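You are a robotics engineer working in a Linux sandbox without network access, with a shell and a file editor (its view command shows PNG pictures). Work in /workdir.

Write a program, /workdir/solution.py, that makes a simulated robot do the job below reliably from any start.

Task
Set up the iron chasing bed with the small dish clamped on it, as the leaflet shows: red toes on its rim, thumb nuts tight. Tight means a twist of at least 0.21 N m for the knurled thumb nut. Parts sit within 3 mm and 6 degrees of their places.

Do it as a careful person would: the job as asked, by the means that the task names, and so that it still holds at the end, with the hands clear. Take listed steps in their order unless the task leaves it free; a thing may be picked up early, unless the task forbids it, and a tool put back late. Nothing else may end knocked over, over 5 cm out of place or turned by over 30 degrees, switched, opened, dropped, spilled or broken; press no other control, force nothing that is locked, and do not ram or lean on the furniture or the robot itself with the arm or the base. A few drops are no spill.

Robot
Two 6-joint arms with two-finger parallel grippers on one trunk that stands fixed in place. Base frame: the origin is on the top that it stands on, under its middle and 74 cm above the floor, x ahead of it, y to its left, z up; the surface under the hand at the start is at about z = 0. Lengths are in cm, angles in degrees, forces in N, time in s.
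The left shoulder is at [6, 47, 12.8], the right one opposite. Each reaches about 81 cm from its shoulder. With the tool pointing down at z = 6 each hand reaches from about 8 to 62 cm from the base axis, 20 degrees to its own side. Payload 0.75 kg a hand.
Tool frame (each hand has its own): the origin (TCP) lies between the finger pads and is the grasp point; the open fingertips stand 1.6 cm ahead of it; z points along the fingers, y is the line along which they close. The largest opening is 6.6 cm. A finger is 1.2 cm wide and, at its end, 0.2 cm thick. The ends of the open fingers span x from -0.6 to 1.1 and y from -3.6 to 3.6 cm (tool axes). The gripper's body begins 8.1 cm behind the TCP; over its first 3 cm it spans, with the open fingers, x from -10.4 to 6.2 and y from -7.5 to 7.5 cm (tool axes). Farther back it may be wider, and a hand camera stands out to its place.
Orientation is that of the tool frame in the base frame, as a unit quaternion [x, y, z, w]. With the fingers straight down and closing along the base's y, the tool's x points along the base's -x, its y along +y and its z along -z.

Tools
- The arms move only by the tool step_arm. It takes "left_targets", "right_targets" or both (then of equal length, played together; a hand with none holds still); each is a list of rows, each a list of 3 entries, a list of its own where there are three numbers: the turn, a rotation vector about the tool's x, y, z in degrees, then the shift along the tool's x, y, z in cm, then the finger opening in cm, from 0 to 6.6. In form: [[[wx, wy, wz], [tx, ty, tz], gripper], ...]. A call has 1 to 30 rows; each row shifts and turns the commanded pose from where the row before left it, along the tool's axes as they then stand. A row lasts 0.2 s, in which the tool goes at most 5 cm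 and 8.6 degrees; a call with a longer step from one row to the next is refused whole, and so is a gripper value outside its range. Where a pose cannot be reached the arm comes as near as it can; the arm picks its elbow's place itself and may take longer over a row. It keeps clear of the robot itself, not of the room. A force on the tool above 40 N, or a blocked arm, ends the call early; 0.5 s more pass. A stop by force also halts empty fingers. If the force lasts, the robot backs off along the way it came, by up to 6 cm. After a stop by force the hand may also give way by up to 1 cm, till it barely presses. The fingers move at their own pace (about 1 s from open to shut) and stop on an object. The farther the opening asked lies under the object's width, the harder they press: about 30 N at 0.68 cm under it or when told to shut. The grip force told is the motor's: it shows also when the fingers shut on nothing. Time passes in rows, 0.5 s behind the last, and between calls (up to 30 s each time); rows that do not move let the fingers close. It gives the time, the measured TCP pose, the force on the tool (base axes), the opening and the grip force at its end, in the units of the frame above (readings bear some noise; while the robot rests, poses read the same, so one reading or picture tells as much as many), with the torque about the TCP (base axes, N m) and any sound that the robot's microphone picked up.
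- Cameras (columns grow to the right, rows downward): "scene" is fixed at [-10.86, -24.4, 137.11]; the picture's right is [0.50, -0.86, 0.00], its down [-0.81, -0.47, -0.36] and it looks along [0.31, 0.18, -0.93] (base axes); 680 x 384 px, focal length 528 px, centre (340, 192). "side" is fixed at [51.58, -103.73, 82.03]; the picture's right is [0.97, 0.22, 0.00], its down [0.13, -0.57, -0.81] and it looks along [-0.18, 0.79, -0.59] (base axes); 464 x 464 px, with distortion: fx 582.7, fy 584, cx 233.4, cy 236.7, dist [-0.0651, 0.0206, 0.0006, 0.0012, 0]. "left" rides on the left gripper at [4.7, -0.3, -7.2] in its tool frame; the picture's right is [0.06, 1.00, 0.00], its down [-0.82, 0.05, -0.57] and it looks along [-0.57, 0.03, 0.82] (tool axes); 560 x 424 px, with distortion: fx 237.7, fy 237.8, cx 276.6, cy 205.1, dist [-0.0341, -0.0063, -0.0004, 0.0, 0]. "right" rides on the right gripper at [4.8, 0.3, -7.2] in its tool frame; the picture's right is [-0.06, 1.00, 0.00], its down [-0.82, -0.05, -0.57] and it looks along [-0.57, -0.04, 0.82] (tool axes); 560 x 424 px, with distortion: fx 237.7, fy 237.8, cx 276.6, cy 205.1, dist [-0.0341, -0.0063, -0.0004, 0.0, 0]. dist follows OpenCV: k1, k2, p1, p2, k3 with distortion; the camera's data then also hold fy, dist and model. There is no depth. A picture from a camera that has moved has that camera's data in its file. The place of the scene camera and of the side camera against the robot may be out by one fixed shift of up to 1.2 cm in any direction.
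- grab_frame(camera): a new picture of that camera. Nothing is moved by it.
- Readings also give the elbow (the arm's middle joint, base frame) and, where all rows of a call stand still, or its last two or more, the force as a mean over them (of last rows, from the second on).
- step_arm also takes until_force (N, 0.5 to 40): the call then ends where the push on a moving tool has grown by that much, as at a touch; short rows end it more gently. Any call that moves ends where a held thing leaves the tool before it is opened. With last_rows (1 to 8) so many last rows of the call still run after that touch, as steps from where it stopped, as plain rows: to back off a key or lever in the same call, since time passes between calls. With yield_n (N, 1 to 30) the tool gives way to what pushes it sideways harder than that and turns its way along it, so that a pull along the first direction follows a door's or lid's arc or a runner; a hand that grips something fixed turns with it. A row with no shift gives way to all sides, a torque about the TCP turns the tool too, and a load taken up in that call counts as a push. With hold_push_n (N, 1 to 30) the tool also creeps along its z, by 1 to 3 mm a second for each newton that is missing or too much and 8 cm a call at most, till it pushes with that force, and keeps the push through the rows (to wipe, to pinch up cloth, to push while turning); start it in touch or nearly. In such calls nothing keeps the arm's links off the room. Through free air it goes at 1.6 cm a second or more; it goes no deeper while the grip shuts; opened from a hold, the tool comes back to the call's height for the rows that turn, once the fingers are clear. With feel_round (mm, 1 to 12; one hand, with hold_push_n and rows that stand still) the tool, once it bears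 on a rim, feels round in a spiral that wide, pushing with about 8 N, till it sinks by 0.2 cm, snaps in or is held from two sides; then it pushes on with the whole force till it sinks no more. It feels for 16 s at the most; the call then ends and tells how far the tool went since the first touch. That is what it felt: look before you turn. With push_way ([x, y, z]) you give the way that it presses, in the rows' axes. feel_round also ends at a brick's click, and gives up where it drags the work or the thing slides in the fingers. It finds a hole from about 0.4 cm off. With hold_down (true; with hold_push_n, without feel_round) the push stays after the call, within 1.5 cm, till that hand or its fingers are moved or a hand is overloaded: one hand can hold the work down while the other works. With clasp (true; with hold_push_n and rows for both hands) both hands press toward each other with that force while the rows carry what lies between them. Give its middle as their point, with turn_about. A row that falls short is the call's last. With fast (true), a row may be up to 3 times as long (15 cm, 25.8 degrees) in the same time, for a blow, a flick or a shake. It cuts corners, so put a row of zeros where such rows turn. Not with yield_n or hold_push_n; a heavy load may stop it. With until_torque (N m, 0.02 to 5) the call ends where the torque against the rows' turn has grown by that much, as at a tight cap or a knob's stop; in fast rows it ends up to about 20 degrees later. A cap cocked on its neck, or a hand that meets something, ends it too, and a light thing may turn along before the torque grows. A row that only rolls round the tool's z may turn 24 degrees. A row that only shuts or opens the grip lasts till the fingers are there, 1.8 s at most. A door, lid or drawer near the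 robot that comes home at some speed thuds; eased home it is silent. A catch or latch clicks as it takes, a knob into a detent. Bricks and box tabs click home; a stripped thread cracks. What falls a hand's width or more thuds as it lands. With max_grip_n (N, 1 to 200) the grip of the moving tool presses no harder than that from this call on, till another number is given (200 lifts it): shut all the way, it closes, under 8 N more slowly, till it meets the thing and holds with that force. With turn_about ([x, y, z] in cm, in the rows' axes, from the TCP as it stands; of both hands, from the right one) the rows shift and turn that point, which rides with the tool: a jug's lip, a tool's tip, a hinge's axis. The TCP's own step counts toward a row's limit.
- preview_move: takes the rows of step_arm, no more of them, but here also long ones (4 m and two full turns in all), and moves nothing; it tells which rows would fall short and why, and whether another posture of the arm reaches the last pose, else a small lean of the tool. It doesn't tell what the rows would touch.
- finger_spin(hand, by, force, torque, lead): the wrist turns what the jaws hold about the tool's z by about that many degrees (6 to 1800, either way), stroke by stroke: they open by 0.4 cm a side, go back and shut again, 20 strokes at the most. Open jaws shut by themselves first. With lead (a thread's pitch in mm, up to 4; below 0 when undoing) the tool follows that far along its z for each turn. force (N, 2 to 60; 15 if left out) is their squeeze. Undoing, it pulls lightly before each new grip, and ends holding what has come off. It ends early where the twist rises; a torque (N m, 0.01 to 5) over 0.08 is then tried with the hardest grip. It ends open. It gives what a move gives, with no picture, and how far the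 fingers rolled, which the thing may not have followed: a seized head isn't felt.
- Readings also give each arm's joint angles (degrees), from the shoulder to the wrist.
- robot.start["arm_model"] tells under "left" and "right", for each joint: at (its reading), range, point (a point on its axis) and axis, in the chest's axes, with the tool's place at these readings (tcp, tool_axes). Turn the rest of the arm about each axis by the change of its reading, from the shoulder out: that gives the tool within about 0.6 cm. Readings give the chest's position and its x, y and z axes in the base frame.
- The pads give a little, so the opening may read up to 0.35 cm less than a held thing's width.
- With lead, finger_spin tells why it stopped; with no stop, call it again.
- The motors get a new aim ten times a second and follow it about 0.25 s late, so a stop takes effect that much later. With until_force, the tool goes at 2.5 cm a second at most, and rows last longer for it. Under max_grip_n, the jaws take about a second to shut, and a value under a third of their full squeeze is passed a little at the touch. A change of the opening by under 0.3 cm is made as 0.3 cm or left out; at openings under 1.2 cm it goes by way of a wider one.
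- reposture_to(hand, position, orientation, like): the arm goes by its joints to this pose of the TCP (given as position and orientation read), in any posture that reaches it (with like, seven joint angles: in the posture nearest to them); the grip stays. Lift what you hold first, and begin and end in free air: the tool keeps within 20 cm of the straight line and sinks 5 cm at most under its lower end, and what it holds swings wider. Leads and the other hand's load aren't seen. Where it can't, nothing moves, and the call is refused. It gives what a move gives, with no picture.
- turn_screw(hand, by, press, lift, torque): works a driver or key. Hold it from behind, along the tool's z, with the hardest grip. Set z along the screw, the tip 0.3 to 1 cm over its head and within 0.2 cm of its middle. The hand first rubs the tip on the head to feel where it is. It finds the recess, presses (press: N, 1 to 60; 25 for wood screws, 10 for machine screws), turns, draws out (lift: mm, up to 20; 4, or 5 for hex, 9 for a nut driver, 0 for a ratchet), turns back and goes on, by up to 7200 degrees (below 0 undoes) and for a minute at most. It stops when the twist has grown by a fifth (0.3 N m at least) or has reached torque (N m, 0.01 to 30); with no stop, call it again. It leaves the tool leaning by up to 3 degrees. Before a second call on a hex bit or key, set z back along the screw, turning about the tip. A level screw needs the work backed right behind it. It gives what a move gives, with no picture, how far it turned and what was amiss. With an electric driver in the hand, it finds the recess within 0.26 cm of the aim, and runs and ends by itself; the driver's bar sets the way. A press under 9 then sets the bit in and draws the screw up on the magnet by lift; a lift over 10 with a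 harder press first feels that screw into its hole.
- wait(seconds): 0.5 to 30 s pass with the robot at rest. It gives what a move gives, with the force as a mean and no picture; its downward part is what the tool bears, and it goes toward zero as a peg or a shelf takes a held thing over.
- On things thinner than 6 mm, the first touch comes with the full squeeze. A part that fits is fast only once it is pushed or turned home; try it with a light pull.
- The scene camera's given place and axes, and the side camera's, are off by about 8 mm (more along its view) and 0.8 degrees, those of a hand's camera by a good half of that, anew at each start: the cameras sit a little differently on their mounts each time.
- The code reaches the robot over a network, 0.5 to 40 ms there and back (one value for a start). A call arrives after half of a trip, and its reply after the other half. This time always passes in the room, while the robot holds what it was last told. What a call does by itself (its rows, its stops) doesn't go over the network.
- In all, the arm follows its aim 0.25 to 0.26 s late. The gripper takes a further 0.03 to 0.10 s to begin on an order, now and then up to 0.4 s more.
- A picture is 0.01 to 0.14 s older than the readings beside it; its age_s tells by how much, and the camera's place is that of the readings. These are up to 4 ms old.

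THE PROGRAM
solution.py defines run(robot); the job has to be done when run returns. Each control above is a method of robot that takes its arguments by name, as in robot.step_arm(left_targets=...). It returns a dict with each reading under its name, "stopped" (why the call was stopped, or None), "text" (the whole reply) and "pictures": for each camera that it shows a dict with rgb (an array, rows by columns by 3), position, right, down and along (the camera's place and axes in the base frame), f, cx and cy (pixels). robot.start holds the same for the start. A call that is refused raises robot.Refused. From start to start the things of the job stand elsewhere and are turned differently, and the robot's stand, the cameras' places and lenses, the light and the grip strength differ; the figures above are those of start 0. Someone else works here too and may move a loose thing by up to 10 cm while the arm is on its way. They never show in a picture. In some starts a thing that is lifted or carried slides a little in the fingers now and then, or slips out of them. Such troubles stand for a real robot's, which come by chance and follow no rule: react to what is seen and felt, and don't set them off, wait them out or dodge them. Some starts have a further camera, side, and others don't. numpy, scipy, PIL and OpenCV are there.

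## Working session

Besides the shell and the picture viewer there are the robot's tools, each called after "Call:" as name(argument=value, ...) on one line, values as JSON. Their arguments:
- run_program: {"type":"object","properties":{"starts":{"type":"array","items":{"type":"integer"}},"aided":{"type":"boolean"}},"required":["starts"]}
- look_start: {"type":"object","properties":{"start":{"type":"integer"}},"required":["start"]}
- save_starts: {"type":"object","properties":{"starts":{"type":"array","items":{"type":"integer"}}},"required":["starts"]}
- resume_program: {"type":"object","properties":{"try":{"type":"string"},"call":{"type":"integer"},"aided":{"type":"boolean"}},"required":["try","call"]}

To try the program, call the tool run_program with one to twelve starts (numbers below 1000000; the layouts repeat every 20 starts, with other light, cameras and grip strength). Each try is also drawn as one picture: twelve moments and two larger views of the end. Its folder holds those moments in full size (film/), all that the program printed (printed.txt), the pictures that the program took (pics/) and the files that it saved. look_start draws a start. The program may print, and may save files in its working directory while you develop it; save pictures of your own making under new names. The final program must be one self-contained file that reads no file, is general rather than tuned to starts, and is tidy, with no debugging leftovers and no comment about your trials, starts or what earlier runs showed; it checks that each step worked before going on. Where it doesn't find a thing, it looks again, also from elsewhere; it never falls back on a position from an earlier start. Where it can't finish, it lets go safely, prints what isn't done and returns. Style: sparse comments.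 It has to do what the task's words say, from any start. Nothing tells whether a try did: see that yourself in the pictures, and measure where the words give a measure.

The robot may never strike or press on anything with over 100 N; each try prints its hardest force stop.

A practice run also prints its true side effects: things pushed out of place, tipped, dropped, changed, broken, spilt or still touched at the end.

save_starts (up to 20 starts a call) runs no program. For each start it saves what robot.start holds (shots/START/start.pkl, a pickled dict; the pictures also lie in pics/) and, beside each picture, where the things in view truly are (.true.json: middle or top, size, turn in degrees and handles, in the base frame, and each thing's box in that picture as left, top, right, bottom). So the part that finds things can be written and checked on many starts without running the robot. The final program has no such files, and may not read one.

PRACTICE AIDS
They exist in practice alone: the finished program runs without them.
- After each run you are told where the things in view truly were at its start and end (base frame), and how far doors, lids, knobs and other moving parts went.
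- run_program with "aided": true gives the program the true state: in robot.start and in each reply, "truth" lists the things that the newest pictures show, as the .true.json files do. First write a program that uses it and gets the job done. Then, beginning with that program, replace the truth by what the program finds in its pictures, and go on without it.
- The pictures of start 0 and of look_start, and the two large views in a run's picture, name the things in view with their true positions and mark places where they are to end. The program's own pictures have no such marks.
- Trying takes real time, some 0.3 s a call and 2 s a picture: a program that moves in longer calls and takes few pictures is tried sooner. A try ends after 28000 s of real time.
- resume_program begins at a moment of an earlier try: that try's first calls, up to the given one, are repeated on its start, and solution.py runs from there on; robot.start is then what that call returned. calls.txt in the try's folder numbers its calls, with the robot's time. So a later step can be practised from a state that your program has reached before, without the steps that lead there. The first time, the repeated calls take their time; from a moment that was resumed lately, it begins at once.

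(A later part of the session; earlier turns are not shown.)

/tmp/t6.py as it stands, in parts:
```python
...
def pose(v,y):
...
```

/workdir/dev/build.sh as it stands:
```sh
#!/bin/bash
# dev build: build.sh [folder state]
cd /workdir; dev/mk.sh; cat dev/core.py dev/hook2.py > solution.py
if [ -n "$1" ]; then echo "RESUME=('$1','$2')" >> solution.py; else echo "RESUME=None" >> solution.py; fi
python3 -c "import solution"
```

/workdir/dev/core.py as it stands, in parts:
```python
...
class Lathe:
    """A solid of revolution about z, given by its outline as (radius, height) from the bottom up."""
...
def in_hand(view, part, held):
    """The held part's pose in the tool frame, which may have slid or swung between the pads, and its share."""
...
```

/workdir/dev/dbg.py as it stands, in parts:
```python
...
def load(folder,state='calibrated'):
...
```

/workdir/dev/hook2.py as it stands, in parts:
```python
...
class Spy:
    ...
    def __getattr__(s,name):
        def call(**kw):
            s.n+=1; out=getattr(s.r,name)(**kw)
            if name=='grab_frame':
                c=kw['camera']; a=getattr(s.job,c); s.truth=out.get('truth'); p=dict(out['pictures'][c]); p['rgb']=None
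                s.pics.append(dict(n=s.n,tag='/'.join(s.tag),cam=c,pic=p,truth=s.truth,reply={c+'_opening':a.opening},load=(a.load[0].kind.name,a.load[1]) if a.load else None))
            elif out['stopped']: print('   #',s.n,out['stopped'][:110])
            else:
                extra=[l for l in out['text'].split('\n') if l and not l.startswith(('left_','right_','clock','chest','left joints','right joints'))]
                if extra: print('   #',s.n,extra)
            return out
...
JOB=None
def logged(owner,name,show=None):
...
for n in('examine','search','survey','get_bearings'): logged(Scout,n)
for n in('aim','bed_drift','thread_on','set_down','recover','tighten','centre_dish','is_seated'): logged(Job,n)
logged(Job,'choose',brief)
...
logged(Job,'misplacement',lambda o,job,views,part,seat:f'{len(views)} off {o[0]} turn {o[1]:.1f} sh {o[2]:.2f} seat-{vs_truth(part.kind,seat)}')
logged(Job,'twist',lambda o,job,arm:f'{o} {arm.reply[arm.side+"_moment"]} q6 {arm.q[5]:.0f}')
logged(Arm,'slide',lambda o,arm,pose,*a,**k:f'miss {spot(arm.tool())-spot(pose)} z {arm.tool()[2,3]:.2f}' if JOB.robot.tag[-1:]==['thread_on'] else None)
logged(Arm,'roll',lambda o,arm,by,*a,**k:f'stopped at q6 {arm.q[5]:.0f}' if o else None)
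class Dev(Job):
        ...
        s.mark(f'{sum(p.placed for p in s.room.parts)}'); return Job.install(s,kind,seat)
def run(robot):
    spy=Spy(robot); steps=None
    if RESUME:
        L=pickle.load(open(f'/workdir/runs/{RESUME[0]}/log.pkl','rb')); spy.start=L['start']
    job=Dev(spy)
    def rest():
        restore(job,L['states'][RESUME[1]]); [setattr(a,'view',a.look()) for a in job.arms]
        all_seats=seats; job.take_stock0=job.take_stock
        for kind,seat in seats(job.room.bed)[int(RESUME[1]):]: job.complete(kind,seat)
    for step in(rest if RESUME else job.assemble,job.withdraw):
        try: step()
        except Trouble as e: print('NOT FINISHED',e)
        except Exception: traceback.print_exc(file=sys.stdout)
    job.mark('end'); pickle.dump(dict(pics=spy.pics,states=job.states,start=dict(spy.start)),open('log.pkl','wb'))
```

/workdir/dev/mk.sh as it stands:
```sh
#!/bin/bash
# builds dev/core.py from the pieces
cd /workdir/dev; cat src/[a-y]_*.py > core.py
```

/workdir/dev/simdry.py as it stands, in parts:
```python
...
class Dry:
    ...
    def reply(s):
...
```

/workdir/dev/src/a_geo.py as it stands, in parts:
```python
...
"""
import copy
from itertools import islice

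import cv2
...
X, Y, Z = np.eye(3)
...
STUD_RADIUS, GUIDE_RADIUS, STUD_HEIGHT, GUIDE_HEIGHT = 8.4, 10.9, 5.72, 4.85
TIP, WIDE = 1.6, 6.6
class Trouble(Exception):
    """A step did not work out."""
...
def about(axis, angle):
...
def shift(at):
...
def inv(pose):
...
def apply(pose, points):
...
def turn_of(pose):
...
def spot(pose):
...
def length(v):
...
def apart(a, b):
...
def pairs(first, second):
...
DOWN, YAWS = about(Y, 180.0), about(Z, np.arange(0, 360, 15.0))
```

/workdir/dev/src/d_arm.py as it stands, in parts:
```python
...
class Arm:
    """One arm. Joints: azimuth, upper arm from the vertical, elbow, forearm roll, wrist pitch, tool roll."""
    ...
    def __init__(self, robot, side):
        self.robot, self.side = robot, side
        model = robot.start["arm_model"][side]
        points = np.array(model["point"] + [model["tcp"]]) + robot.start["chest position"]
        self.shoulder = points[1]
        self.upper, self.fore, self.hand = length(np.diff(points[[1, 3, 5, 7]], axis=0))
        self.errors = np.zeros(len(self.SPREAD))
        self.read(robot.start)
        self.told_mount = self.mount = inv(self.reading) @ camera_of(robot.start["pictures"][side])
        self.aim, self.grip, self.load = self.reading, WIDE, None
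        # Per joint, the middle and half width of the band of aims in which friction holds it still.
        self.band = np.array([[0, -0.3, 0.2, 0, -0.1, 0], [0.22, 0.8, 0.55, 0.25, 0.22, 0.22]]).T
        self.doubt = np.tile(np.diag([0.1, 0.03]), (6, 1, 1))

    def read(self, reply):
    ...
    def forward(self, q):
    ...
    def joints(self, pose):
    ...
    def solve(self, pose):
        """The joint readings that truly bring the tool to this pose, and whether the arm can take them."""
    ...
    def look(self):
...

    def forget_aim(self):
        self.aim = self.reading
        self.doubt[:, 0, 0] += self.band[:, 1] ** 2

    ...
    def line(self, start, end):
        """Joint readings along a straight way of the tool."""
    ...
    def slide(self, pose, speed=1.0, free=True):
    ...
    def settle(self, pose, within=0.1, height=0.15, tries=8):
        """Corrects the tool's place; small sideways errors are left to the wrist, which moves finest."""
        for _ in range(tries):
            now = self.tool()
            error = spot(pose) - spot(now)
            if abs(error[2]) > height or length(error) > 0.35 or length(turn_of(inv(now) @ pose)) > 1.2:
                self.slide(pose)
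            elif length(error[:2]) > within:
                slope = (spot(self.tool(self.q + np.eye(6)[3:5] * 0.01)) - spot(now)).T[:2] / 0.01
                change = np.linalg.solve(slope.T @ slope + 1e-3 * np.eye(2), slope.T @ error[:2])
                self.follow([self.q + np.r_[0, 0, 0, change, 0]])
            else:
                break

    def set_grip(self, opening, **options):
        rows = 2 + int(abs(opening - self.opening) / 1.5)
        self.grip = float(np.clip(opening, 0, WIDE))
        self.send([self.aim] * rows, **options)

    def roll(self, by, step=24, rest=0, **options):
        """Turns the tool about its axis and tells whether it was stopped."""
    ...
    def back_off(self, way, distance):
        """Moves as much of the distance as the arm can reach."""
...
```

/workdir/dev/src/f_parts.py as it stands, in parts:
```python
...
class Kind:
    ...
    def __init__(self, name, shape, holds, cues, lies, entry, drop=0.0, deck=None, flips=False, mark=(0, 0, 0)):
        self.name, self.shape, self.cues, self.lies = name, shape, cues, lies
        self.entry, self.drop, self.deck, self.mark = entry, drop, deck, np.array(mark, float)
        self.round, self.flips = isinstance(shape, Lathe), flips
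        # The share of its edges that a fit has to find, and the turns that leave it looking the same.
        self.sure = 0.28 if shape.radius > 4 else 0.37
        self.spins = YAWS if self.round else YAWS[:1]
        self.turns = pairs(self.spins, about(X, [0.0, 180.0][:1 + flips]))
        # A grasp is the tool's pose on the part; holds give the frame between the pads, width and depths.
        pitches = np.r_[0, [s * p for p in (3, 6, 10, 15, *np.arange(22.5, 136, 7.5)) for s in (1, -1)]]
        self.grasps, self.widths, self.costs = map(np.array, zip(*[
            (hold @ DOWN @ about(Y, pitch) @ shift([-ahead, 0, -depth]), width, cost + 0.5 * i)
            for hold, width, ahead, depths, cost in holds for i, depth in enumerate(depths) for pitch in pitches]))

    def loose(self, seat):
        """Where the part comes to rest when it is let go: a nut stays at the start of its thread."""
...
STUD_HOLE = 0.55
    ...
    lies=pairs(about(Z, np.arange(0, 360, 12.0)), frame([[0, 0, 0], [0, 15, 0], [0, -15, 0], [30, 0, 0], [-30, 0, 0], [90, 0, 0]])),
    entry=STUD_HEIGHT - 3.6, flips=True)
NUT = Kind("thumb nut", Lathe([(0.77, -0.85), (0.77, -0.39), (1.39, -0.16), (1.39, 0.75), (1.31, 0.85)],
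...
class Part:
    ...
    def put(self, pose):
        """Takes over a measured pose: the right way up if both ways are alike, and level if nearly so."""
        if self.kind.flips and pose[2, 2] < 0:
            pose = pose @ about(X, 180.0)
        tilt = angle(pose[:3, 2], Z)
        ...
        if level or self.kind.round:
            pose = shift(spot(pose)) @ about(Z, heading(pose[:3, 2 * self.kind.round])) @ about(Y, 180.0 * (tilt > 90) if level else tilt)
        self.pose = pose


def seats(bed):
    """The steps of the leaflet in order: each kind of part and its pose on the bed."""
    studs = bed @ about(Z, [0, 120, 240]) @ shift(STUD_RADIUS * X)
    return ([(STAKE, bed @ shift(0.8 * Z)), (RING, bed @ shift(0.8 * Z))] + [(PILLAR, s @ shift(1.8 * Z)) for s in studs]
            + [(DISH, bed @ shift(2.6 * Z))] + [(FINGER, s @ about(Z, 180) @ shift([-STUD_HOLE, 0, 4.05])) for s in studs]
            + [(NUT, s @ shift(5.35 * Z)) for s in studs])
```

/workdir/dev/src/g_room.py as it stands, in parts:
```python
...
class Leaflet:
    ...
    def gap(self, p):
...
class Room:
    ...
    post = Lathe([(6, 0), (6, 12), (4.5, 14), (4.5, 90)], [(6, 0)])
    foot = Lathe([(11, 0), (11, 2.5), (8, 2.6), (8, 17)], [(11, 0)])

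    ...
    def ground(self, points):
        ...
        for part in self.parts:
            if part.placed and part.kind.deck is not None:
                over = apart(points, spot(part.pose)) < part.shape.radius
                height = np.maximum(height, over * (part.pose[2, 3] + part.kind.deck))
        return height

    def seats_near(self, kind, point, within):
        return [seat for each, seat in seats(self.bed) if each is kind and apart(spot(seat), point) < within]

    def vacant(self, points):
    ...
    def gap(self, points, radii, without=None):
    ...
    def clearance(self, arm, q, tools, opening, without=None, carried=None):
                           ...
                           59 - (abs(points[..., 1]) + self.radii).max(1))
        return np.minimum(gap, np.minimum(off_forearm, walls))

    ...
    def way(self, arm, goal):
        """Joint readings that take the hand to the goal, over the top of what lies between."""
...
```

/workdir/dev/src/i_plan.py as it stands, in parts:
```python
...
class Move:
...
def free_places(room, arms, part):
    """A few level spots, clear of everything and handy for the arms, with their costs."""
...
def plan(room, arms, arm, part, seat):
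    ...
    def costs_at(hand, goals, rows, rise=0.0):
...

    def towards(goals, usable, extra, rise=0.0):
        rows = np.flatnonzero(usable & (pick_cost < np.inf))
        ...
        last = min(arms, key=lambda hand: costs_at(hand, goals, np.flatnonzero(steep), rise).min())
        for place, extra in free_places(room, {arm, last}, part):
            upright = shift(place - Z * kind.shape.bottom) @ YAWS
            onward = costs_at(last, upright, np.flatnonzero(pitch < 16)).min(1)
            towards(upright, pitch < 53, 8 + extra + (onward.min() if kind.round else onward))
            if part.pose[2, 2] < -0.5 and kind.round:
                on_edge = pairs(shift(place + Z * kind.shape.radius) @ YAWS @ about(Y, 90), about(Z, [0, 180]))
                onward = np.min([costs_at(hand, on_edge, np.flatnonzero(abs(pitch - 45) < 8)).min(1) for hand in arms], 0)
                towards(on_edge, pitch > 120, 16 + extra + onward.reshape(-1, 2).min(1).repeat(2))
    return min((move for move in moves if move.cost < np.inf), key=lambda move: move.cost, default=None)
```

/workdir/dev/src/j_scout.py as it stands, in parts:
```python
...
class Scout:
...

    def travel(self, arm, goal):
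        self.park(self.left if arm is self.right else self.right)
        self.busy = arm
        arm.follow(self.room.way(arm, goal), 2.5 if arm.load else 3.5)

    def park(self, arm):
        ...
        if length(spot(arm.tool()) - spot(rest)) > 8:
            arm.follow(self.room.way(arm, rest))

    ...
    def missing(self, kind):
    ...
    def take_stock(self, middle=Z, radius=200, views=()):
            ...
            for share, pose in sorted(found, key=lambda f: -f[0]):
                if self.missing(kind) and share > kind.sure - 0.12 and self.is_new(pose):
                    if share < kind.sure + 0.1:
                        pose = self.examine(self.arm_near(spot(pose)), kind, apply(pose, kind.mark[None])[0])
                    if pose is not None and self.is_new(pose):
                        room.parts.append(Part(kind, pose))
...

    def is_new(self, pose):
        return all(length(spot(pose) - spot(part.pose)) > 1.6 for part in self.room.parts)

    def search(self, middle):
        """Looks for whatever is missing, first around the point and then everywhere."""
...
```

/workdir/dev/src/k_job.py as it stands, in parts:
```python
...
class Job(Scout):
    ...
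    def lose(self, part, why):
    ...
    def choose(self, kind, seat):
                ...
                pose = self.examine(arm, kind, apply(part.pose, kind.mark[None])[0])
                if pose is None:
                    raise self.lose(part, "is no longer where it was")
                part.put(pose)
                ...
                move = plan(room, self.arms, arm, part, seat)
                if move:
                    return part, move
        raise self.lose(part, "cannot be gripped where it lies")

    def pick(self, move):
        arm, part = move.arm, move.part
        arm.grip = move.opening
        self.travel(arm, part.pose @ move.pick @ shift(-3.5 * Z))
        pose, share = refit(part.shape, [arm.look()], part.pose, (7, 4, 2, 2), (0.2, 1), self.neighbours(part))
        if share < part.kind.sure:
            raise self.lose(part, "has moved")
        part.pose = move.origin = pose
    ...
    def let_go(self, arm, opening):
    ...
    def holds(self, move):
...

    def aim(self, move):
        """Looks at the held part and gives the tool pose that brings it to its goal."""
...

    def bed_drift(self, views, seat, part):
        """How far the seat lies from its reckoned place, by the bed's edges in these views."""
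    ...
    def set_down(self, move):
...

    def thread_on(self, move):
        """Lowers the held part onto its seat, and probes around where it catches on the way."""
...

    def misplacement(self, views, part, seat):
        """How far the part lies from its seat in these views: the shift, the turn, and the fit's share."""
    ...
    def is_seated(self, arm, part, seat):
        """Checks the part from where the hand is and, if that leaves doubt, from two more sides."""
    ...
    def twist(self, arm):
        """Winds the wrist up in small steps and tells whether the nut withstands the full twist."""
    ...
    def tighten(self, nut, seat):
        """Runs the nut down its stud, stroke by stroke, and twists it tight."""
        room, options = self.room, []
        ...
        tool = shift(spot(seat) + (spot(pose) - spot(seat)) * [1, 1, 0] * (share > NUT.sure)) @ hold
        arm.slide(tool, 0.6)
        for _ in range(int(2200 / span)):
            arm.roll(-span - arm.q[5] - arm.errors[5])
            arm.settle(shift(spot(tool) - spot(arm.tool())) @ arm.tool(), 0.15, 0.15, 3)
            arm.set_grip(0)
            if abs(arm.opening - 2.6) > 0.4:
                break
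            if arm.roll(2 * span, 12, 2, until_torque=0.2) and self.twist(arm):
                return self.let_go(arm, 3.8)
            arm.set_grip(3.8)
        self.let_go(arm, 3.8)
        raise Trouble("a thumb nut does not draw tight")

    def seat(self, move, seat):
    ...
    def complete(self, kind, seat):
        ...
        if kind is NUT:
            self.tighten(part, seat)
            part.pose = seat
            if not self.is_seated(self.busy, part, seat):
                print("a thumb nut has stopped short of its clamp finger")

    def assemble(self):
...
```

```bash
cd /workdir; cp -r dev/src dev/old/src_v1; python3 - <<'E'
import re
def sub(f,a,b,n=1):
    p='dev/src/'+f; s=open(p).read(); assert s.count(a)>=1,(f,a); assert n!=1 or s.count(a)==1,(f,a); open(p,'w').write(s.replace(a,b))
sub('a_geo.py','import copy\n','import copy\nimport re\n')
# preview and memory of refusals
sub('d_arm.py',"""        self.aim, self.grip, self.load = self.reading, WIDE, None
""","""        self.aim, self.grip, self.load = self.reading, WIDE, None
        self.barred = np.zeros((0, 6))
""")
sub('d_arm.py',"""    def forget_aim(self):""",'''    def allows(self, path):
        """Asks the robot whether it can run through these joint readings, and notes where it cannot."""
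        path = path[np.linspace(0, len(path) - 1, 30).round().astype(int)]
        poses = np.vstack([self.aim[None], self.forward(path)])
        rows = [[turn_of(step).tolist(), spot(step).tolist(), self.grip] for step in inv(poses[:-1]) @ poses[1:]]
        short = re.search(r"\\(row (\\d+)", self.robot.preview_move(**{self.side + "_targets": rows})["text"])
        if short:
            self.barred = np.vstack([self.barred, path[int(short[1]) - 1]])
        return not short

    def forget_aim(self):''')
sub('d_arm.py','''        """Corrects the tool's place; small sideways errors are left to the wrist, which moves finest."""''',
 '''        """Corrects the tool's place and gives the sideways error left. Small ones go to the wrist, which moves finest."""''')
sub('d_arm.py','''            else:
                break

    def set_grip''','''            else:
                break
        return apart(spot(self.tool()), spot(pose))

    def set_grip''')
sub('g_room.py',"foot = Lathe([(11, 0), (11, 2.5), (8, 2.6), (8, 17)], [(11, 0)])","foot = Lathe([(11, 0), (11, 2.5), (9.5, 2.6), (9.5, 17)], [(11, 0)])")
sub('g_room.py',"""        return np.minimum(gap, np.minimum(off_forearm, walls))""",
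"""        off_barred = length((q[:, None] - arm.barred) * [0.3, 1, 1, 0.4, 0.6, 0.3]).min(1, initial=99) / 2.5 - 2.5
        return np.min([gap, off_forearm, walls, off_barred], 0)""")
sub('g_room.py',"""                over = apart(points, spot(part.pose)) < part.shape.radius
                height = np.maximum(height, over * (part.pose[2, 3] + part.kind.deck))""",
"""                height = np.maximum(height, part.covers(points) * (part.pose[2, 3] + part.kind.deck))""")
sub('g_room.py',"""            if part.placed and part.kind.deck is not None:
                continue
            if part.kind.round:
                vacant &= apart(points, spot(part.pose)) > part.shape.radius + 0.8
            else:
                vacant &= part.shape.gap(apply(inv(part.pose), points * [1, 1, 0] + part.pose[2, 3] * Z)) > 0.7
        return vacant
""",'''            if not (part.placed and part.kind.deck is not None):
                vacant &= ~part.covers(points, 0.75)
        return vacant

    def admits(self, shape, pose, without=None):
        """Whether a part could be there without cutting into another."""
        return all(length(spot(pose) - spot(part.pose)) > 1.2 * (part.shape is shape)
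                   and shape.gap(apply(inv(pose) @ part.pose, part.shape.rims[:, :3])).min() > -0.35
                   for part in self.parts if part is not without)
''')
sub('f_parts.py',"""        self.pose = pose


def seats""",'''        self.pose = pose

    def covers(self, points, margin=0.0):
        """Whether each point lies within the part as seen from above."""
        if self.kind.round:
            return apart(points, spot(self.pose)) < self.shape.radius + margin
        return self.shape.gap(apply(inv(self.pose), points * [1, 1, 0] + self.pose[2, 3] * Z)) < margin


def seats''')
sub('f_parts.py',"entry=STUD_HEIGHT - 3.6, flips=True)","entry=STUD_HEIGHT - 3.6, deck=0.45, flips=True)")
sub('f_parts.py',"""        pitches = np.r_[0, [s * p for p in (3, 6, 10, 15, *np.arange(22.5, 136, 7.5)) for s in (1, -1)]]""",
"""        pitches = np.r_[0, 180, [s * p for p in (3, 6, 10, 15, *np.arange(22.5, 136, 7.5), 150, 165) for s in (1, -1)]]""")
sub('j_scout.py',"""    def travel(self, arm, goal):
        self.park(self.left if arm is self.right else self.right)
        self.busy = arm
        arm.follow(self.room.way(arm, goal), 2.5 if arm.load else 3.5)
""",'''    def go(self, arm, goal, beyond=None):
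        """Takes a free way to the goal, provided that the arm can then go straight on to the pose beyond."""
        onward = np.zeros((0, 6)) if beyond is None else arm.line(goal, beyond)[0]
        for _ in range(4):
            path = self.room.way(arm, goal)
            if arm.allows(np.vstack([path, onward])):
                return arm.follow(path, 2.5 if arm.load else 3.5)
        raise Trouble(f"the {arm.side} arm would run into the robot")

    def travel(self, arm, goal, beyond=None):
        self.park(self.left if arm is self.right else self.right)
        self.busy = arm
        self.go(arm, goal, beyond)
''')
sub('j_scout.py',"            arm.follow(self.room.way(arm, rest))","            self.go(arm, rest)")
sub('j_scout.py',"""                if self.missing(kind) and share > kind.sure - 0.12 and self.is_new(pose):""","""                if self.missing(kind) and share > kind.sure - 0.12 and room.admits(kind.shape, pose):""")
sub('j_scout.py',"if pose is not None and self.is_new(pose):","if pose is not None and room.admits(kind.shape, pose):")
sub('j_scout.py',"""    def is_new(self, pose):
        return all(length(spot(pose) - spot(part.pose)) > 1.6 for part in self.room.parts)

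""","")
# staging
s=open('dev/src/i_plan.py').read()
i=s.index("        for place, extra in free_places"); j=s.index("    return min((move for")
s=s[:i]+'''        for place, extra in free_places(room, {arm, last}, part):
            upright = shift(place - Z * kind.shape.bottom) @ YAWS
            towards(upright, pitch < 53, 8 + extra + onward([last], upright, pitch < 16))
            if kind.round and part.pose[2, 2] < 0.6:
                on_edge = pairs(shift(place + Z * kind.shape.radius) @ YAWS @ about(Y, 90), about(Z, [0, 180]))
                next_pick = onward(arms, on_edge, abs(pitch - 45) < 8).reshape(-1, 2).min(1).repeat(2)
                towards(on_edge, abs(pitch - 90) < 46, 19 + 2 * extra + next_pick)
            if part.pose[2, 2] < -0.5:
                inverted = shift(place + Z * kind.shape.top) @ YAWS @ about(Y, 180.0)
                towards(inverted, pitch > 120, 35 + 3 * extra + onward(arms, inverted, abs(pitch - 131) < 8).min())
'''+s[j:]
s=s.replace('''    def towards(goals''','''    def onward(hands, goals, usable):
        return np.min([costs_at(hand, goals, np.flatnonzero(usable)).min(1) for hand in hands], 0)

    def towards(goals''')
s=s.replace("8 + extra + onward([last], upright, pitch < 16))","8 + extra + (next_pick.min() if kind.round else next_pick))").replace("            towards(upright,","            next_pick = onward([last], upright, pitch < 16)\n            towards(upright,")
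open('dev/src/i_plan.py','w').write(s)
# job
sub('k_job.py',"""                if pose is None:
                    raise self.lose(part, "is no longer where it was")""","""                if pose is None or not room.admits(kind.shape, pose, part):
                    raise self.lose(part, "is no longer where it was")""")
sub('k_job.py',"self.travel(arm, part.pose @ move.pick @ shift(-3.5 * Z))","self.travel(arm, part.pose @ move.pick @ shift(-3.5 * Z), part.pose @ move.pick)")
sub('k_job.py',"""        if share < part.kind.sure:
            raise self.lose(part, "has moved")""","""        if share < 0.7 * part.kind.sure:
            raise self.lose(part, "has moved")""")
s=open('dev/src/k_job.py').read()
i=s.index("    def aim(self"); j=s.index("    def bed_drift")
s=s[:i]+'''    def check_load(self, move):
        """Looks at the held part, which may have slid, and gives its goal as seen from here."""
        arm, part = move.arm, move.part
        held, share = in_hand(arm.look(), part, arm.load[1])
        if not self.holds(move) or share < 0.25:
            raise Trouble(f"the {part.kind.name} has slipped")
        arm.load, part.pose = (part, held), arm.tool() @ held
        return shift(self.bed_drift([arm.view], move.goal, part)) @ move.goal if move.final else move.goal

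    def aim(self, move):
        """The tool pose that brings the held part to its goal; on the table it may come down leaning a little."""
        arm, part, goal = move.arm, move.part, self.check_load(move)
        leans, pivot = np.array([0.0] if move.final else [0, 6, -6, 12, -12]), shift(spot(arm.load[1]))
        tools = pairs(goal @ part.kind.spins @ inv(arm.load[1]), pivot @ about(Y, leans) @ inv(pivot))
        cost = self.room.cost(arm, shift(0.3 * Z) @ tools, arm.opening + 0.4, part)
        cost += length(turn_of(inv(arm.tool()) @ tools)) / 4 + np.resize(abs(leans), len(tools)) / 2
        cost[~arm.solve(shift((part.kind.entry - part.kind.drop + 0.5) * move.final * Z) @ tools)[1]] = np.inf
        if cost.min() > 30:
            raise Trouble(f"the {part.kind.name} sits askew in the fingers")
        return tools[cost.argmin()]

'''+s[j:]
i=s.index("    def thread_on(self"); j=s.index("    def misplacement")
s=s[:i]+'''    def descend(self, arm, tool, height, entry):
        """Lowers the tool step by step from this height over its goal; gives the height that it got to."""
        for depth in [*np.arange(height - 0.9, 0.2, -1.2), -0.33]:
            arm.slide(shift(depth * Z) @ tool, 0.3, free=False)
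            height = min((spot(arm.tool()) - spot(tool))[2], entry)
            if apart(spot(arm.tool()), spot(tool)) > 0.6:
                return entry
            if height > depth + 0.62:
                return height
        return 0.0

    def thread_on(self, move):
        """Lowers the held part onto its seat, and probes around where it catches on the way."""
        arm, part, kind = move.arm, move.part, move.part.kind
        entry = height = kind.entry - kind.drop
        self.travel(arm, shift((entry + 1.2) * Z) @ move.goal @ inv(arm.load[1]))
        stud = shift(apply(move.goal, STUD_HOLE * X[None])[0])
        for sideways, turn in self.PROBES:
            tool = shift(sideways) @ stud @ about(Z, turn * (not kind.round)) @ inv(stud) @ self.aim(move)
            above, clear = shift((height + 0.3) * Z) @ tool, height > entry - 0.4
            if length(turn_of(inv(arm.tool()) @ above)) > 4:
                arm.back_off(Z, 0.8)
            arm.slide(above, 0.6, free=clear)
            if clear and arm.settle(above, 0.05, 0.15) > 0.15:
                continue
            height = self.descend(arm, tool, height, entry)
            if height < 0.45:
                off = spot(self.check_load(move)) - spot(part.pose)
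                height = entry if length(off[:2]) > 0.4 else min(-off[2], entry)
                if height < min(0.5, 0.6 * entry):
                    return
            arm.back_off(Z, height + 0.5 - (spot(arm.tool()) - spot(tool))[2])
        raise Trouble(f"the {kind.name} does not go onto its seat")

'''+s[j:]
sub2=lambda a,b:s.replace(a,b) if a in s else 1/0
s=sub2("""        arm.slide(tool, 0.6)
        for _ in range(int(2200 / span)):
            arm.roll(-span - arm.q[5] - arm.errors[5])
""","""        arm.slide(tool, 0.6)
        firm = False
        for _ in range(int(2200 / span)):
            arm.roll((-12 if firm else -span) - arm.q[5] - arm.errors[5])
""")
s=sub2("""            if arm.roll(2 * span, 12, 2, until_torque=0.2) and self.twist(arm):
                return self.let_go(arm, 3.8)
            arm.set_grip(3.8)
        self.let_go(arm, 3.8)
        raise Trouble("a thumb nut does not draw tight")
""",'''            if firm and self.twist(arm):
                return
            firm = not firm and arm.roll(2 * span, 12, 2, until_torque=0.2) and self.twist(arm)
            arm.set_grip(3.8)
        raise Trouble("a thumb nut does not draw tight")

    def fasten(self, nut, seat):
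        for _ in range(4):
            try:
                self.tighten(nut, seat)
                self.let_go(self.busy, 3.8)
                nut.pose = seat
                if self.is_seated(self.busy, nut, seat):
                    return
            except Trouble as trouble:
                print(trouble)
                self.let_go(self.busy, 3.8)
        raise Trouble("a thumb nut could not be tightened")
''')
s=sub2('''"""Runs the nut down its stud, stroke by stroke, and twists it tight."""''','''"""Runs the nut down its stud, stroke by stroke, until it withstands the full twist in two grips running."""''')
s=sub2("""                if move:
                    self.pick(move)
                    self.seat(move, kind.loose(seat)) if move.final else self.set_down(move)
                if not move or move.final:
                    part.pose, part.placed = kind.loose(seat), True
                    return part
                troubles.append(False)
""","""                if move:
                    self.pick(move)
                    if not move.final:
                        self.set_down(move)
                        troubles.append(False)
                        continue
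                    self.seat(move, kind.loose(seat))
                part.pose, part.placed = kind.loose(seat), True
                return part
""")
s=sub2("""            self.tighten(part, seat)
            part.pose = seat
            if not self.is_seated(self.busy, part, seat):
                print("a thumb nut has stopped short of its clamp finger")
""","""            self.fasten(part, seat)
""")
open('dev/src/k_job.py','w').write(s)
# hook
h=open('dev/hook2.py').read()
h=h.replace("            elif out['stopped']:","            elif name=='preview_move':\n                if 'short' in out['text']: print('   #',s.n,out['text'][:140])\n            elif out['stopped']:")
h=h.replace("for n in('aim','bed_drift',","for n in('aim','bed_drift','descend','check_load',")
h=h.replace("""if JOB.robot.tag[-1:]==['thread_on'] else None)""","""if JOB.robot.tag[-1:] in(['thread_on'],['descend']) else None)
logged(Arm,'settle',lambda o,arm,pose,*a,**k:f'miss {spot(arm.tool())-spot(pose)}' if o>0.16 or 'thread_on' in JOB.robot.tag else None)
FOL=[]
_follow=Arm.follow
def follow(arm,path,speed=3.5,free=True):
    q0,b0,a0,d0=arm.q.copy(),arm.band.copy(),arm.joints(arm.aim)[0],arm.doubt.copy(); n0=JOB.robot.n; sent=[]
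    send=arm.send; arm.send=lambda aims,**k:(sent.append(arm.joints(np.array(aims))[0]),send(aims,**k))
    try: _follow(arm,path,speed,free)
    finally: del arm.send
    FOL.append(dict(n=JOB.robot.n,side=arm.side,tag='/'.join(JOB.robot.tag),q0=q0,band=b0,doubt=d0,aim0=a0,goal=np.array(path)[-1],aims=sent[0],q=arm.q.copy(),free=free,load=bool(arm.load),F=arm.reply[arm.side+'_force'],M=arm.reply[arm.side+'_moment']))
Arm.follow=follow
TW=[]""")
h=h.replace("""logged(Job,'twist',lambda o,job,arm:f'{o} {arm.reply[arm.side+"_moment"]} q6 {arm.q[5]:.0f}')""",
"""def twshow(o,job,arm):
    t=' '.join(f'{x*100:.0f}' for x in TW); TW.clear(); return f'{o} q6 {arm.q[5]:.0f} [{t}]'
logged(Job,'twist',twshow)""")
h=h.replace("""logged(Arm,'roll',lambda o,arm,by,*a,**k:f'stopped at q6 {arm.q[5]:.0f}' if o else None)""",
"""def rollshow(o,arm,by,*a,**k):
    if by>0 and (a or k): TW.append(-np.dot(arm.reply[arm.side+"_moment"],arm.tool()[:3,2]))
    if o: TW.append(9.99); return f'by {by:.0f} stopped at q6 {arm.q[5]:.0f}'
logged(Arm,'roll',rollshow)""")
h=h.replace("dict(pics=spy.pics,","dict(fol=FOL,pics=spy.pics,")
open('dev/hook2.py','w').write(h)
E
dev/build.sh; sed -n '/^def plan/,$p' dev/src/i_plan.py | tail -32; export OMP_NUM_THREADS=1; (python3 dev/dryplan.py 2 5 > /tmp/d1.txt &) ; python3 dev/dryplan.py 16 0; sleep 3; cat /tmp/d1.txt
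```

```text
        total[~hand.solve(shift(rise * Z) @ tools)[1]] = np.inf
        return total.reshape(len(goals), -1)

    def onward(hands, goals, usable):
        return np.min([costs_at(hand, goals, np.flatnonzero(usable)).min(1) for hand in hands], 0)

    def towards(goals, usable, extra, rise=0.0):
        rows = np.flatnonzero(usable & (pick_cost < np.inf))
        if len(rows):
            total = costs_at(arm, goals, rows, rise) + pick_cost[rows] + np.reshape(extra, (-1, 1))
            i, j = np.unravel_index(total.argmin(), total.shape)
            k = best[rows[j]] * len(kind.grasps) + rows[j]
            moves.append(Move(total[i, j], arm, part, inv(part.pose) @ picks[k % len(picks)], np.ravel(openings)[k],
                              rows[j], goals[i], rise > 0))

    moves, goals, rise = [], shift(kind.drop * Z) @ seat @ kind.spins, kind.entry - kind.drop + 1.2
    steep = pitch < (11 if kind is NUT else 31)
    towards(goals, steep, 0, rise)
    if not moves or moves[0].cost > 6:
        last = min(arms, key=lambda hand: costs_at(hand, goals, np.flatnonzero(steep), rise).min())
        for place, extra in free_places(room, {arm, last}, part):
            upright = shift(place - Z * kind.shape.bottom) @ YAWS
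            next_pick = onward([last], upright, pitch < 16)
            towards(upright, pitch < 53, 8 + extra + (next_pick.min() if kind.round else next_pick))
            if kind.round and part.pose[2, 2] < 0.6:
                on_edge = pairs(shift(place + Z * kind.shape.radius) @ YAWS @ about(Y, 90), about(Z, [0, 180]))
                next_pick = onward(arms, on_edge, abs(pitch - 45) < 8).reshape(-1, 2).min(1).repeat(2)
                towards(on_edge, abs(pitch - 90) < 46, 19 + 2 * extra + next_pick)
            if part.pose[2, 2] < -0.5:
                inverted = shift(place + Z * kind.shape.top) @ YAWS @ about(Y, 180.0)
                towards(inverted, pitch > 120, 35 + 3 * extra + onward(arms, inverted, abs(pitch - 131) < 8).min())
    return min((move for move in moves if move.cost < np.inf), key=lambda move: move.cost, default=None)
layout 16 [36.   7.5  2.8] 12
  clamp finger [ 37.1 -11.4   1.5] t0: | right 9.4 0->0 to [15.  -4.5  0.5] | left 1.3 0->0 q3 35
  clamp finger [ 36.1 -25.8   1.5] t0: | right 9.7 0->0 to [15.  -4.5  0.5] | left 0.5 0->0 q3 89
  clamp finger [ 40.3 -31.8   0.5] t0: | right 5.0 0->0 q3 47
  thumb nut [19.3  4.8  1.3] t90: | left 22.6 0->0 to [15.   9.   1.4] | left 18.9 38->53 to [15.  15.   0.8] | left 0.0 0->0 q3 35
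  thumb nut [ 25.9 -21.2   1.9] t0: | right 8.6 0->0 to [16.5 -4.5  0.8] | left 0.0 0->0 q3 85
  t 34
layout 0 [36.   2.5  2.8] 12
  pillar [17.4 -3.4  0.9] t90: | left 24.0 0->0 to [16.5 -3.   1. ] | right 19.7 38->53 to [12.  -6.   1.8] | left 0.7 10->10 q3 39
  clamp finger [ 33.3 -21.3   1.5] t0: | right 6.5 30->30 q3 30
  clamp finger [ 47.6 -29.9   1.5] t0: | right 6.6 30->30 q3 30
  thumb nut [ 25.6 -19.1   1.9] t0: | right 8.6 0->0 to [16.5 -4.5  0.8] | left 0.2 6->6 q3 25
  thumb nut [ 26.4 -24.4   1.9] t0: | right 8.7 0->0 to [16.5 -4.5  0.8] | left 0.0 0->0 q3 73
  t 36
layout 2 [31.   2.5  2.8] 12
  pillar [12.5 -1.6  0.9] t90: | left 24.4 0->0 to [12. -6.  1.] | right 20.2 38->53 to [12.  -6.   1.8] | left 0.0 0->0 q3 85
  clamp finger [ 46.9 -29.4   0.9] t34: | right 5.9 19->15 q3 73
  thumb nut [ 18.1 -36.9   1.3] t90: | right 18.9 38->53 to [ 28.5 -25.5   1.9] | right 0.0 0->0 q3 68
  t 27
layout 5 [31.5  5.7  2.8] 12
  clamp finger [ 28.9 -12.3   1.5] t0: | left 5.9 15->15 q3 62
  clamp finger [ 28.3 -22.7   1.5] t0: | right 6.2 30->30 q3 26
  thumb nut [11.9  2.5  0.9] t180: | left 43.1 45->45 to [ 9.  10.5  1.4] | left 18.3 45->45 to [12.  15.   0.8] | left 0.0 0->0 q3 88
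  t 23
```

```bash
cd /workdir; python3 - <<'E'
h=open('dev/hook2.py').read()
h=h.replace("def run(robot):\n    spy=Spy(robot); steps=None","def run(robot):\n    old=sys.stdout; sys.stdout=open('log.txt','w')\n    try: run1(robot)\n    finally: sys.stdout.close(); sys.stdout=old\n    L=[l.strip()[:150] for l in open('log.txt') if not l.startswith(('  ','=='))]; print(' | '.join(L)[:900])\ndef run1(robot):\n    spy=Spy(robot); steps=None")
open('dev/hook2.py','w').write(h)
E
dev/build.sh
```

```text
(no output)
```

Call:
run_program(starts=[202,205,206,216,217,203], aided=true)

```text
start 202: the program ran to its end; ended at 1788 s after 1044 calls; force stops 0; side effects: none; picture: runs/016_start202/film.png
truly, at the start (base frame, cm): iron chasing bed middle [31.0, 2.5, 4.7], turned -90.0 degrees; round steel stake middle [42.6, -36.5, 1.5], turned 67.0 degrees; wooden backing ring middle [39.5, -18.0, 1.8], turned -90.0 degrees; small scribed dish middle [27.3, 32.2, 2.0], turned -100.0 degrees; clamp pillar middle [14.4, 11.7, 1.8], turned 155.0 degrees; red-toed clamp finger middle [27.4, -20.0, 1.5], turned 163.0 degrees; clamp pillar middle [12.5, -1.6, 0.9], turned 94.0 degrees; red-toed clamp finger middle [46.9, -29.4, 0.9], turned -90.0 degrees; clamp pillar middle [14.6, 25.9, 1.8], turned 95.0 degrees; red-toed clamp finger middle [32.5, -29.0, 1.5], turned 88.0 degrees; knurled thumb nut middle [19.7, -22.6, 1.9], turned 105.0 degrees; knurled thumb nut middle [18.1, -36.9, 1.3], turned 179.0 degrees; knurled thumb nut middle [12.8, -15.5, 0.9], turned 62.0 degrees; beige felt board middle [31.0, 2.5, 0.5], turned -90.0 degrees; leaflet middle [57.9, 4.0, 13.3], turned -90.0 degrees
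truly, at the end (base frame, cm): iron chasing bed middle [31.0, 2.5, 4.7], turned -90.0 degrees; round steel stake middle [31.0, 2.5, 3.6], turned -161.0 degrees; wooden backing ring middle [31.0, 2.3, 3.6], turned -70.0 degrees; small scribed dish middle [31.1, 2.5, 5.4], turned -145.0 degrees; clamp pillar middle [39.6, 2.4, 4.6], turned -145.0 degrees; red-toed clamp finger middle [40.1, 2.5, 6.9], turned 0.0 degrees; clamp pillar middle [26.9, 9.8, 4.6], turned 21.0 degrees; red-toed clamp finger middle [26.5, -5.2, 6.9], turned -121.0 degrees; clamp pillar middle [26.9, -4.8, 4.6], turned 50.0 degrees; red-toed clamp finger middle [26.6, 10.3, 6.9], turned 120.0 degrees; knurled thumb nut middle [39.5, 2.5, 8.2], turned 100.0 degrees; knurled thumb nut middle [26.8, -4.8, 8.2], turned 156.0 degrees; knurled thumb nut middle [26.8, 9.8, 8.2], turned 31.0 degrees
the pillar has slipped | the pillar has slipped | the clamp finger sits askew in the fingers | the right arm would run into the robot | the right arm would run into the robot

start 205: the program ran to its end; ended at 1362 s after 805 calls; force stops 1, the hardest at 40 N; side effects: none; picture: runs/016_start205/film.png
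truly, at the start (base frame, cm): iron chasing bed middle [31.5, 5.7, 4.7], turned -90.0 degrees; round steel stake middle [45.2, -33.1, 1.5], turned 43.0 degrees; wooden backing ring middle [39.7, -13.5, 1.8], turned 14.0 degrees; small scribed dish middle [37.0, 29.7, 2.0], turned -90.0 degrees; clamp pillar middle [12.9, 22.1, 1.8], turned 164.0 degrees; red-toed clamp finger middle [28.9, -12.3, 1.5], turned 180.0 degrees; clamp pillar middle [10.7, 17.7, 1.8], turned -79.0 degrees; red-toed clamp finger middle [31.4, -30.6, 1.5], turned -62.0 degrees; clamp pillar middle [23.3, 41.0, 2.8], turned -81.0 degrees; red-toed clamp finger middle [28.3, -22.7, 1.5], turned 123.0 degrees; knurled thumb nut middle [12.7, -14.3, 0.9], turned -57.0 degrees; knurled thumb nut middle [15.4, -2.7, 1.0], turned -26.0 degrees; knurled thumb nut middle [11.9, 2.5, 0.9], turned 168.0 degrees; beige felt board middle [31.5, 5.7, 0.5], turned -90.0 degrees; leaflet middle [58.2, 0.9, 13.3], turned -91.0 degrees
truly, at the end (base frame, cm): iron chasing bed middle [31.5, 6.2, 4.7], turned -90.0 degrees; round steel stake middle [31.6, 6.2, 3.6], turned -167.0 degrees; wooden backing ring middle [31.5, 6.2, 3.6], turned 56.0 degrees; small scribed dish middle [31.6, 6.3, 5.4], turned -116.0 degrees; clamp pillar middle [27.4, 13.5, 4.6], turned -172.0 degrees; red-toed clamp finger middle [40.6, 6.1, 6.9], turned -1.0 degrees; clamp pillar middle [40.0, 6.1, 4.6], turned -4.0 degrees; red-toed clamp finger middle [27.0, -1.7, 6.9], turned -120.0 degrees; clamp pillar middle [27.3, -1.1, 4.6], turned -173.0 degrees; red-toed clamp finger middle [27.1, 14.1, 6.9], turned 120.0 degrees; knurled thumb nut middle [12.7, -14.3, 0.9], turned -57.0 degrees; knurled thumb nut middle [40.0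, 6.2, 8.2], turned -7.0 degrees; knurled thumb nut middle [27.3, 13.5, 8.2], turned 83.0 degrees; beige felt board middle [31.5, 6.2, 0.5], turned -90.0 degrees
the right arm was stopped: stopped in row 6 (right hand): the held thing left the tool; the commanded pose is now the measured one | a thumb nut does not draw tight | the left arm was stopped: stopped in row 7 (left hand): the force on the tool passed its limit at 40 N (the readings are from after the stop); the com | a thumb nut does not draw tight | a thumb nut does not draw tight | NOT FINISHED a thumb nut could not be tightened

start 206: the program ran to its end; ended at 1486 s after 854 calls; force stops 0; side effects: none; picture: runs/016_start206/film.png
truly, at the start (base frame, cm): iron chasing bed middle [36.3, 10.0, 4.7], turned -91.0 degrees; round steel stake middle [49.3, -21.4, 1.8], turned 128.0 degrees; wooden backing ring middle [44.3, -10.7, 1.8], turned -91.0 degrees; small scribed dish middle [43.0, 44.6, 2.0], turned 112.0 degrees; clamp pillar middle [30.1, 46.3, 2.8], turned -42.0 degrees; red-toed clamp finger middle [35.1, -13.6, 1.5], turned -53.0 degrees; clamp pillar middle [22.6, 45.0, 2.8], turned 5.0 degrees; red-toed clamp finger middle [37.0, -26.0, 1.5], turned -165.0 degrees; clamp pillar middle [26.0, 43.9, 2.8], turned -92.0 degrees; red-toed clamp finger middle [41.8, -19.1, 1.5], turned 166.0 degrees; knurled thumb nut middle [20.0, 4.3, 1.0], turned 68.0 degrees; knurled thumb nut middle [25.2, -27.2, 1.9], turned -179.0 degrees; knurled thumb nut middle [27.4, -21.1, 1.9], turned -91.0 degrees; beige felt board middle [36.3, 10.0, 0.5], turned -91.0 degrees; leaflet middle [64.5, 5.1, 13.3], turned -90.0 degrees
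truly, at the end (base frame, cm): iron chasing bed middle [36.2, 10.0, 4.7], turned -91.0 degrees; round steel stake middle [36.3, 10.1, 3.6], turned -174.0 degrees; wooden backing ring middle [36.3, 10.0, 3.6], turned 65.0 degrees; small scribed dish middle [36.4, 9.9, 5.4], turned 123.0 degrees; clamp pillar middle [32.2, 17.4, 4.6], turned -79.0 degrees; red-toed clamp finger middle [45.2, 9.9, 6.9], turned -2.0 degrees; clamp pillar middle [31.9, 2.7, 4.6], turned -91.0 degrees; red-toed clamp finger middle [31.5, 2.4, 6.9], turned -121.0 degrees; clamp pillar middle [44.7, 9.8, 4.6], turned -84.0 degrees; red-toed clamp finger middle [31.9, 17.8, 6.9], turned 118.0 degrees; knurled thumb nut middle [44.7, 9.8, 8.2], turned -2.0 degrees; knurled thumb nut middle [31.8, 2.8, 8.2], turned 171.0 degrees; knurled thumb nut middle [32.2, 17.4, 8.2], turned -156.0 degrees; beige felt board middle [36.3, 10.0, 0.5], turned -91.0 degrees
the ring sits askew in the fingers

start 216: the program ran to its end; ended at 1456 s after 842 calls; force stops 1, the hardest at 42 N; side effects: none; picture: runs/016_start216/film.png
truly, at the start (base frame, cm): iron chasing bed middle [36.0, 7.5, 4.7], turned -90.0 degrees; round steel stake middle [50.6, -21.9, 1.8], turned 34.0 degrees; wooden backing ring middle [44.5, -13.0, 1.8], turned -90.0 degrees; small scribed dish middle [42.1, 38.3, 2.0], turned -50.0 degrees; clamp pillar middle [24.8, 33.1, 2.8], turned 131.0 degrees; red-toed clamp finger middle [37.1, -11.4, 1.5], turned -86.0 degrees; clamp pillar middle [29.2, 37.3, 2.8], turned 76.0 degrees; red-toed clamp finger middle [40.4, -31.8, 0.5], turned -1.0 degrees; clamp pillar middle [19.5, 12.9, 1.8], turned -44.0 degrees; red-toed clamp finger middle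 [36.1, -25.8, 1.5], turned -88.0 degrees; knurled thumb nut middle [25.9, -21.2, 1.9], turned 66.0 degrees; knurled thumb nut middle [19.3, 4.8, 1.3], turned 73.0 degrees; knurled thumb nut middle [23.8, -27.4, 1.9], turned 31.0 degrees; beige felt board middle [36.0, 7.5, 0.5], turned -90.0 degrees; leaflet middle [64.3, 6.5, 13.3], turned -92.0 degrees
truly, at the end (base frame, cm): iron chasing bed middle [36.0, 7.5, 4.7], turned -90.0 degrees; round steel stake middle [36.0, 7.5, 3.6], turned 65.0 degrees; wooden backing ring middle [36.0, 7.4, 3.6], turned -18.0 degrees; small scribed dish middle [36.1, 7.6, 5.4], turned -87.0 degrees; clamp pillar middle [31.8, 14.8, 4.6], turned 120.0 degrees; red-toed clamp finger middle [45.1, 7.5, 6.9], turned 0.0 degrees; clamp pillar middle [31.8, 0.2, 4.6], turned 9.0 degrees; red-toed clamp finger middle [31.5, -0.3, 6.9], turned -120.0 degrees; clamp pillar middle [44.5, 7.5, 4.6], turned 6.0 degrees; red-toed clamp finger middle [31.5, 15.3, 6.9], turned 120.0 degrees; knurled thumb nut middle [44.4, 7.5, 8.2], turned 40.0 degrees; knurled thumb nut middle [31.8, 0.2, 8.2], turned -20.0 degrees; knurled thumb nut middle [31.8, 14.8, 8.2], turned 67.0 degrees; beige felt board middle [36.0, 7.5, 0.5], turned -90.0 degrees
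the left arm was stopped: stopped in row 9 (left hand): the force on the tool passed its limit at 42 N (the readings are from after the stop); the com | no thumb nut was found

start 217: the program ran to its end; ended at 1598 s after 944 calls; force stops 0; side effects: none; picture: runs/016_start217/film.png
truly, at the start (base frame, cm): iron chasing bed middle [37.6, 8.5, 4.7], turned 5.0 degrees; round steel stake middle [48.4, -31.2, 1.5], turned -23.0 degrees; wooden backing ring middle [44.5, -13.0, 1.8], turned -90.0 degrees; small scribed dish middle [42.3, 35.7, 2.0], turned 138.0 degrees; clamp pillar middle [27.1, 42.1, 2.8], turned 122.0 degrees; red-toed clamp finger middle [32.5, -11.4, 1.5], turned -5.0 degrees; clamp pillar middle [22.3, 30.0, 2.8], turned 72.0 degrees; red-toed clamp finger middle [36.8, -23.2, 1.5], turned 32.0 degrees; clamp pillar middle [22.3, 43.6, 2.8], turned 83.0 degrees; red-toed clamp finger middle [36.3, -30.1, 1.5], turned 115.0 degrees; knurled thumb nut middle [20.0, 1.5, 1.0], turned -170.0 degrees; knurled thumb nut middle [18.1, -9.0, 0.9], turned -26.0 degrees; knurled thumb nut middle [17.0, -15.6, 0.9], turned -46.0 degrees; beige felt board middle [36.0, 7.5, 0.5], turned -90.0 degrees; leaflet middle [63.5, 7.5, 13.3], turned -90.0 degrees
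truly, at the end (base frame, cm): iron chasing bed middle [37.6, 8.5, 4.7], turned 5.0 degrees; round steel stake middle [37.6, 8.6, 3.6], turned 122.0 degrees; wooden backing ring middle [37.7, 8.6, 3.6], turned 64.0 degrees; small scribed dish middle [37.6, 8.5, 5.4], turned 87.0 degrees; clamp pillar middle [37.0, 16.9, 4.6], turned 77.0 degrees; red-toed clamp finger middle [45.8, 4.6, 6.9], turned -23.0 degrees; clamp pillar middle [45.3, 4.9, 4.6], turned 117.0 degrees; red-toed clamp finger middle [37.0, 17.4, 6.9], turned 95.0 degrees; clamp pillar middle [30.6, 3.7, 4.6], turned 71.0 degrees; red-toed clamp finger middle [30.3, 3.4, 6.9], turned -146.0 degrees; knurled thumb nut middle [45.2, 4.9, 8.2], turned -47.0 degrees; knurled thumb nut middle [36.9, 16.9, 8.2], turned -28.0 degrees; knurled thumb nut middle [30.6, 3.7, 8.2], turned -70.0 degrees; beige felt board middle [36.0, 7.5, 0.5], turned -90.0 degrees
the stake sits askew in the fingers | the stake sits askew in the fingers | the stake sits askew in the fingers | the stake sits askew in the fingers | the left arm would run into the robot | the left arm was stopped: out of reach

start 203: the program ran to its end; ended at 1617 s after 951 calls; force stops 0; side effects: none; picture: runs/016_start203/film.png
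truly, at the start (base frame, cm): iron chasing bed middle [36.4, 7.5, 4.7], turned -90.0 degrees; round steel stake middle [45.2, -22.5, 1.8], turned 135.0 degrees; wooden backing ring middle [44.9, -13.0, 1.8], turned -90.0 degrees; small scribed dish middle [39.4, 41.2, 2.0], turned 175.0 degrees; clamp pillar middle [18.5, 26.7, 0.9], turned -90.0 degrees; red-toed clamp finger middle [34.4, -17.3, 1.5], turned -132.0 degrees; clamp pillar middle [19.2, 14.4, 0.9], turned 85.0 degrees; red-toed clamp finger middle [39.6, -29.7, 1.5], turned -137.0 degrees; clamp pillar middle [30.6, 30.0, 2.8], turned 104.0 degrees; red-toed clamp finger middle [33.8, -23.5, 1.5], turned 180.0 degrees; knurled thumb nut middle [16.6, -8.9, 0.9], turned 21.0 degrees; knurled thumb nut middle [18.9, -28.6, 0.9], turned -170.0 degrees; knurled thumb nut middle [26.6, -29.7, 1.9], turned 88.0 degrees; beige felt board middle [36.4, 7.5, 0.5], turned -90.0 degrees; leaflet middle [64.3, 7.1, 13.3], turned -90.0 degrees
truly, at the end (base frame, cm): iron chasing bed middle [36.3, 7.5, 4.7], turned -90.0 degrees; round steel stake middle [36.3, 7.6, 3.6], turned 164.0 degrees; wooden backing ring middle [36.3, 7.5, 3.6], turned 42.0 degrees; small scribed dish middle [36.4, 7.5, 5.4], turned 110.0 degrees; clamp pillar middle [32.1, 0.2, 4.6], turned 173.0 degrees; red-toed clamp finger middle [45.3, 7.5, 6.9], turned -1.0 degrees; clamp pillar middle [32.1, 14.8, 4.6], turned -39.0 degrees; red-toed clamp finger middle [31.8, -0.4, 6.9], turned -120.0 degrees; clamp pillar middle [44.8, 7.4, 4.6], turned 144.0 degrees; red-toed clamp finger middle [31.8, 15.2, 6.9], turned 120.0 degrees; knurled thumb nut middle [44.8, 7.5, 8.2], turned 0.0 degrees; knurled thumb nut middle [32.1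, 0.2, 8.2], turned -164.0 degrees; knurled thumb nut middle [32.1, 14.8, 8.2], turned 87.0 degrees; beige felt board middle [36.3, 7.5, 0.5], turned -90.0 degrees
```

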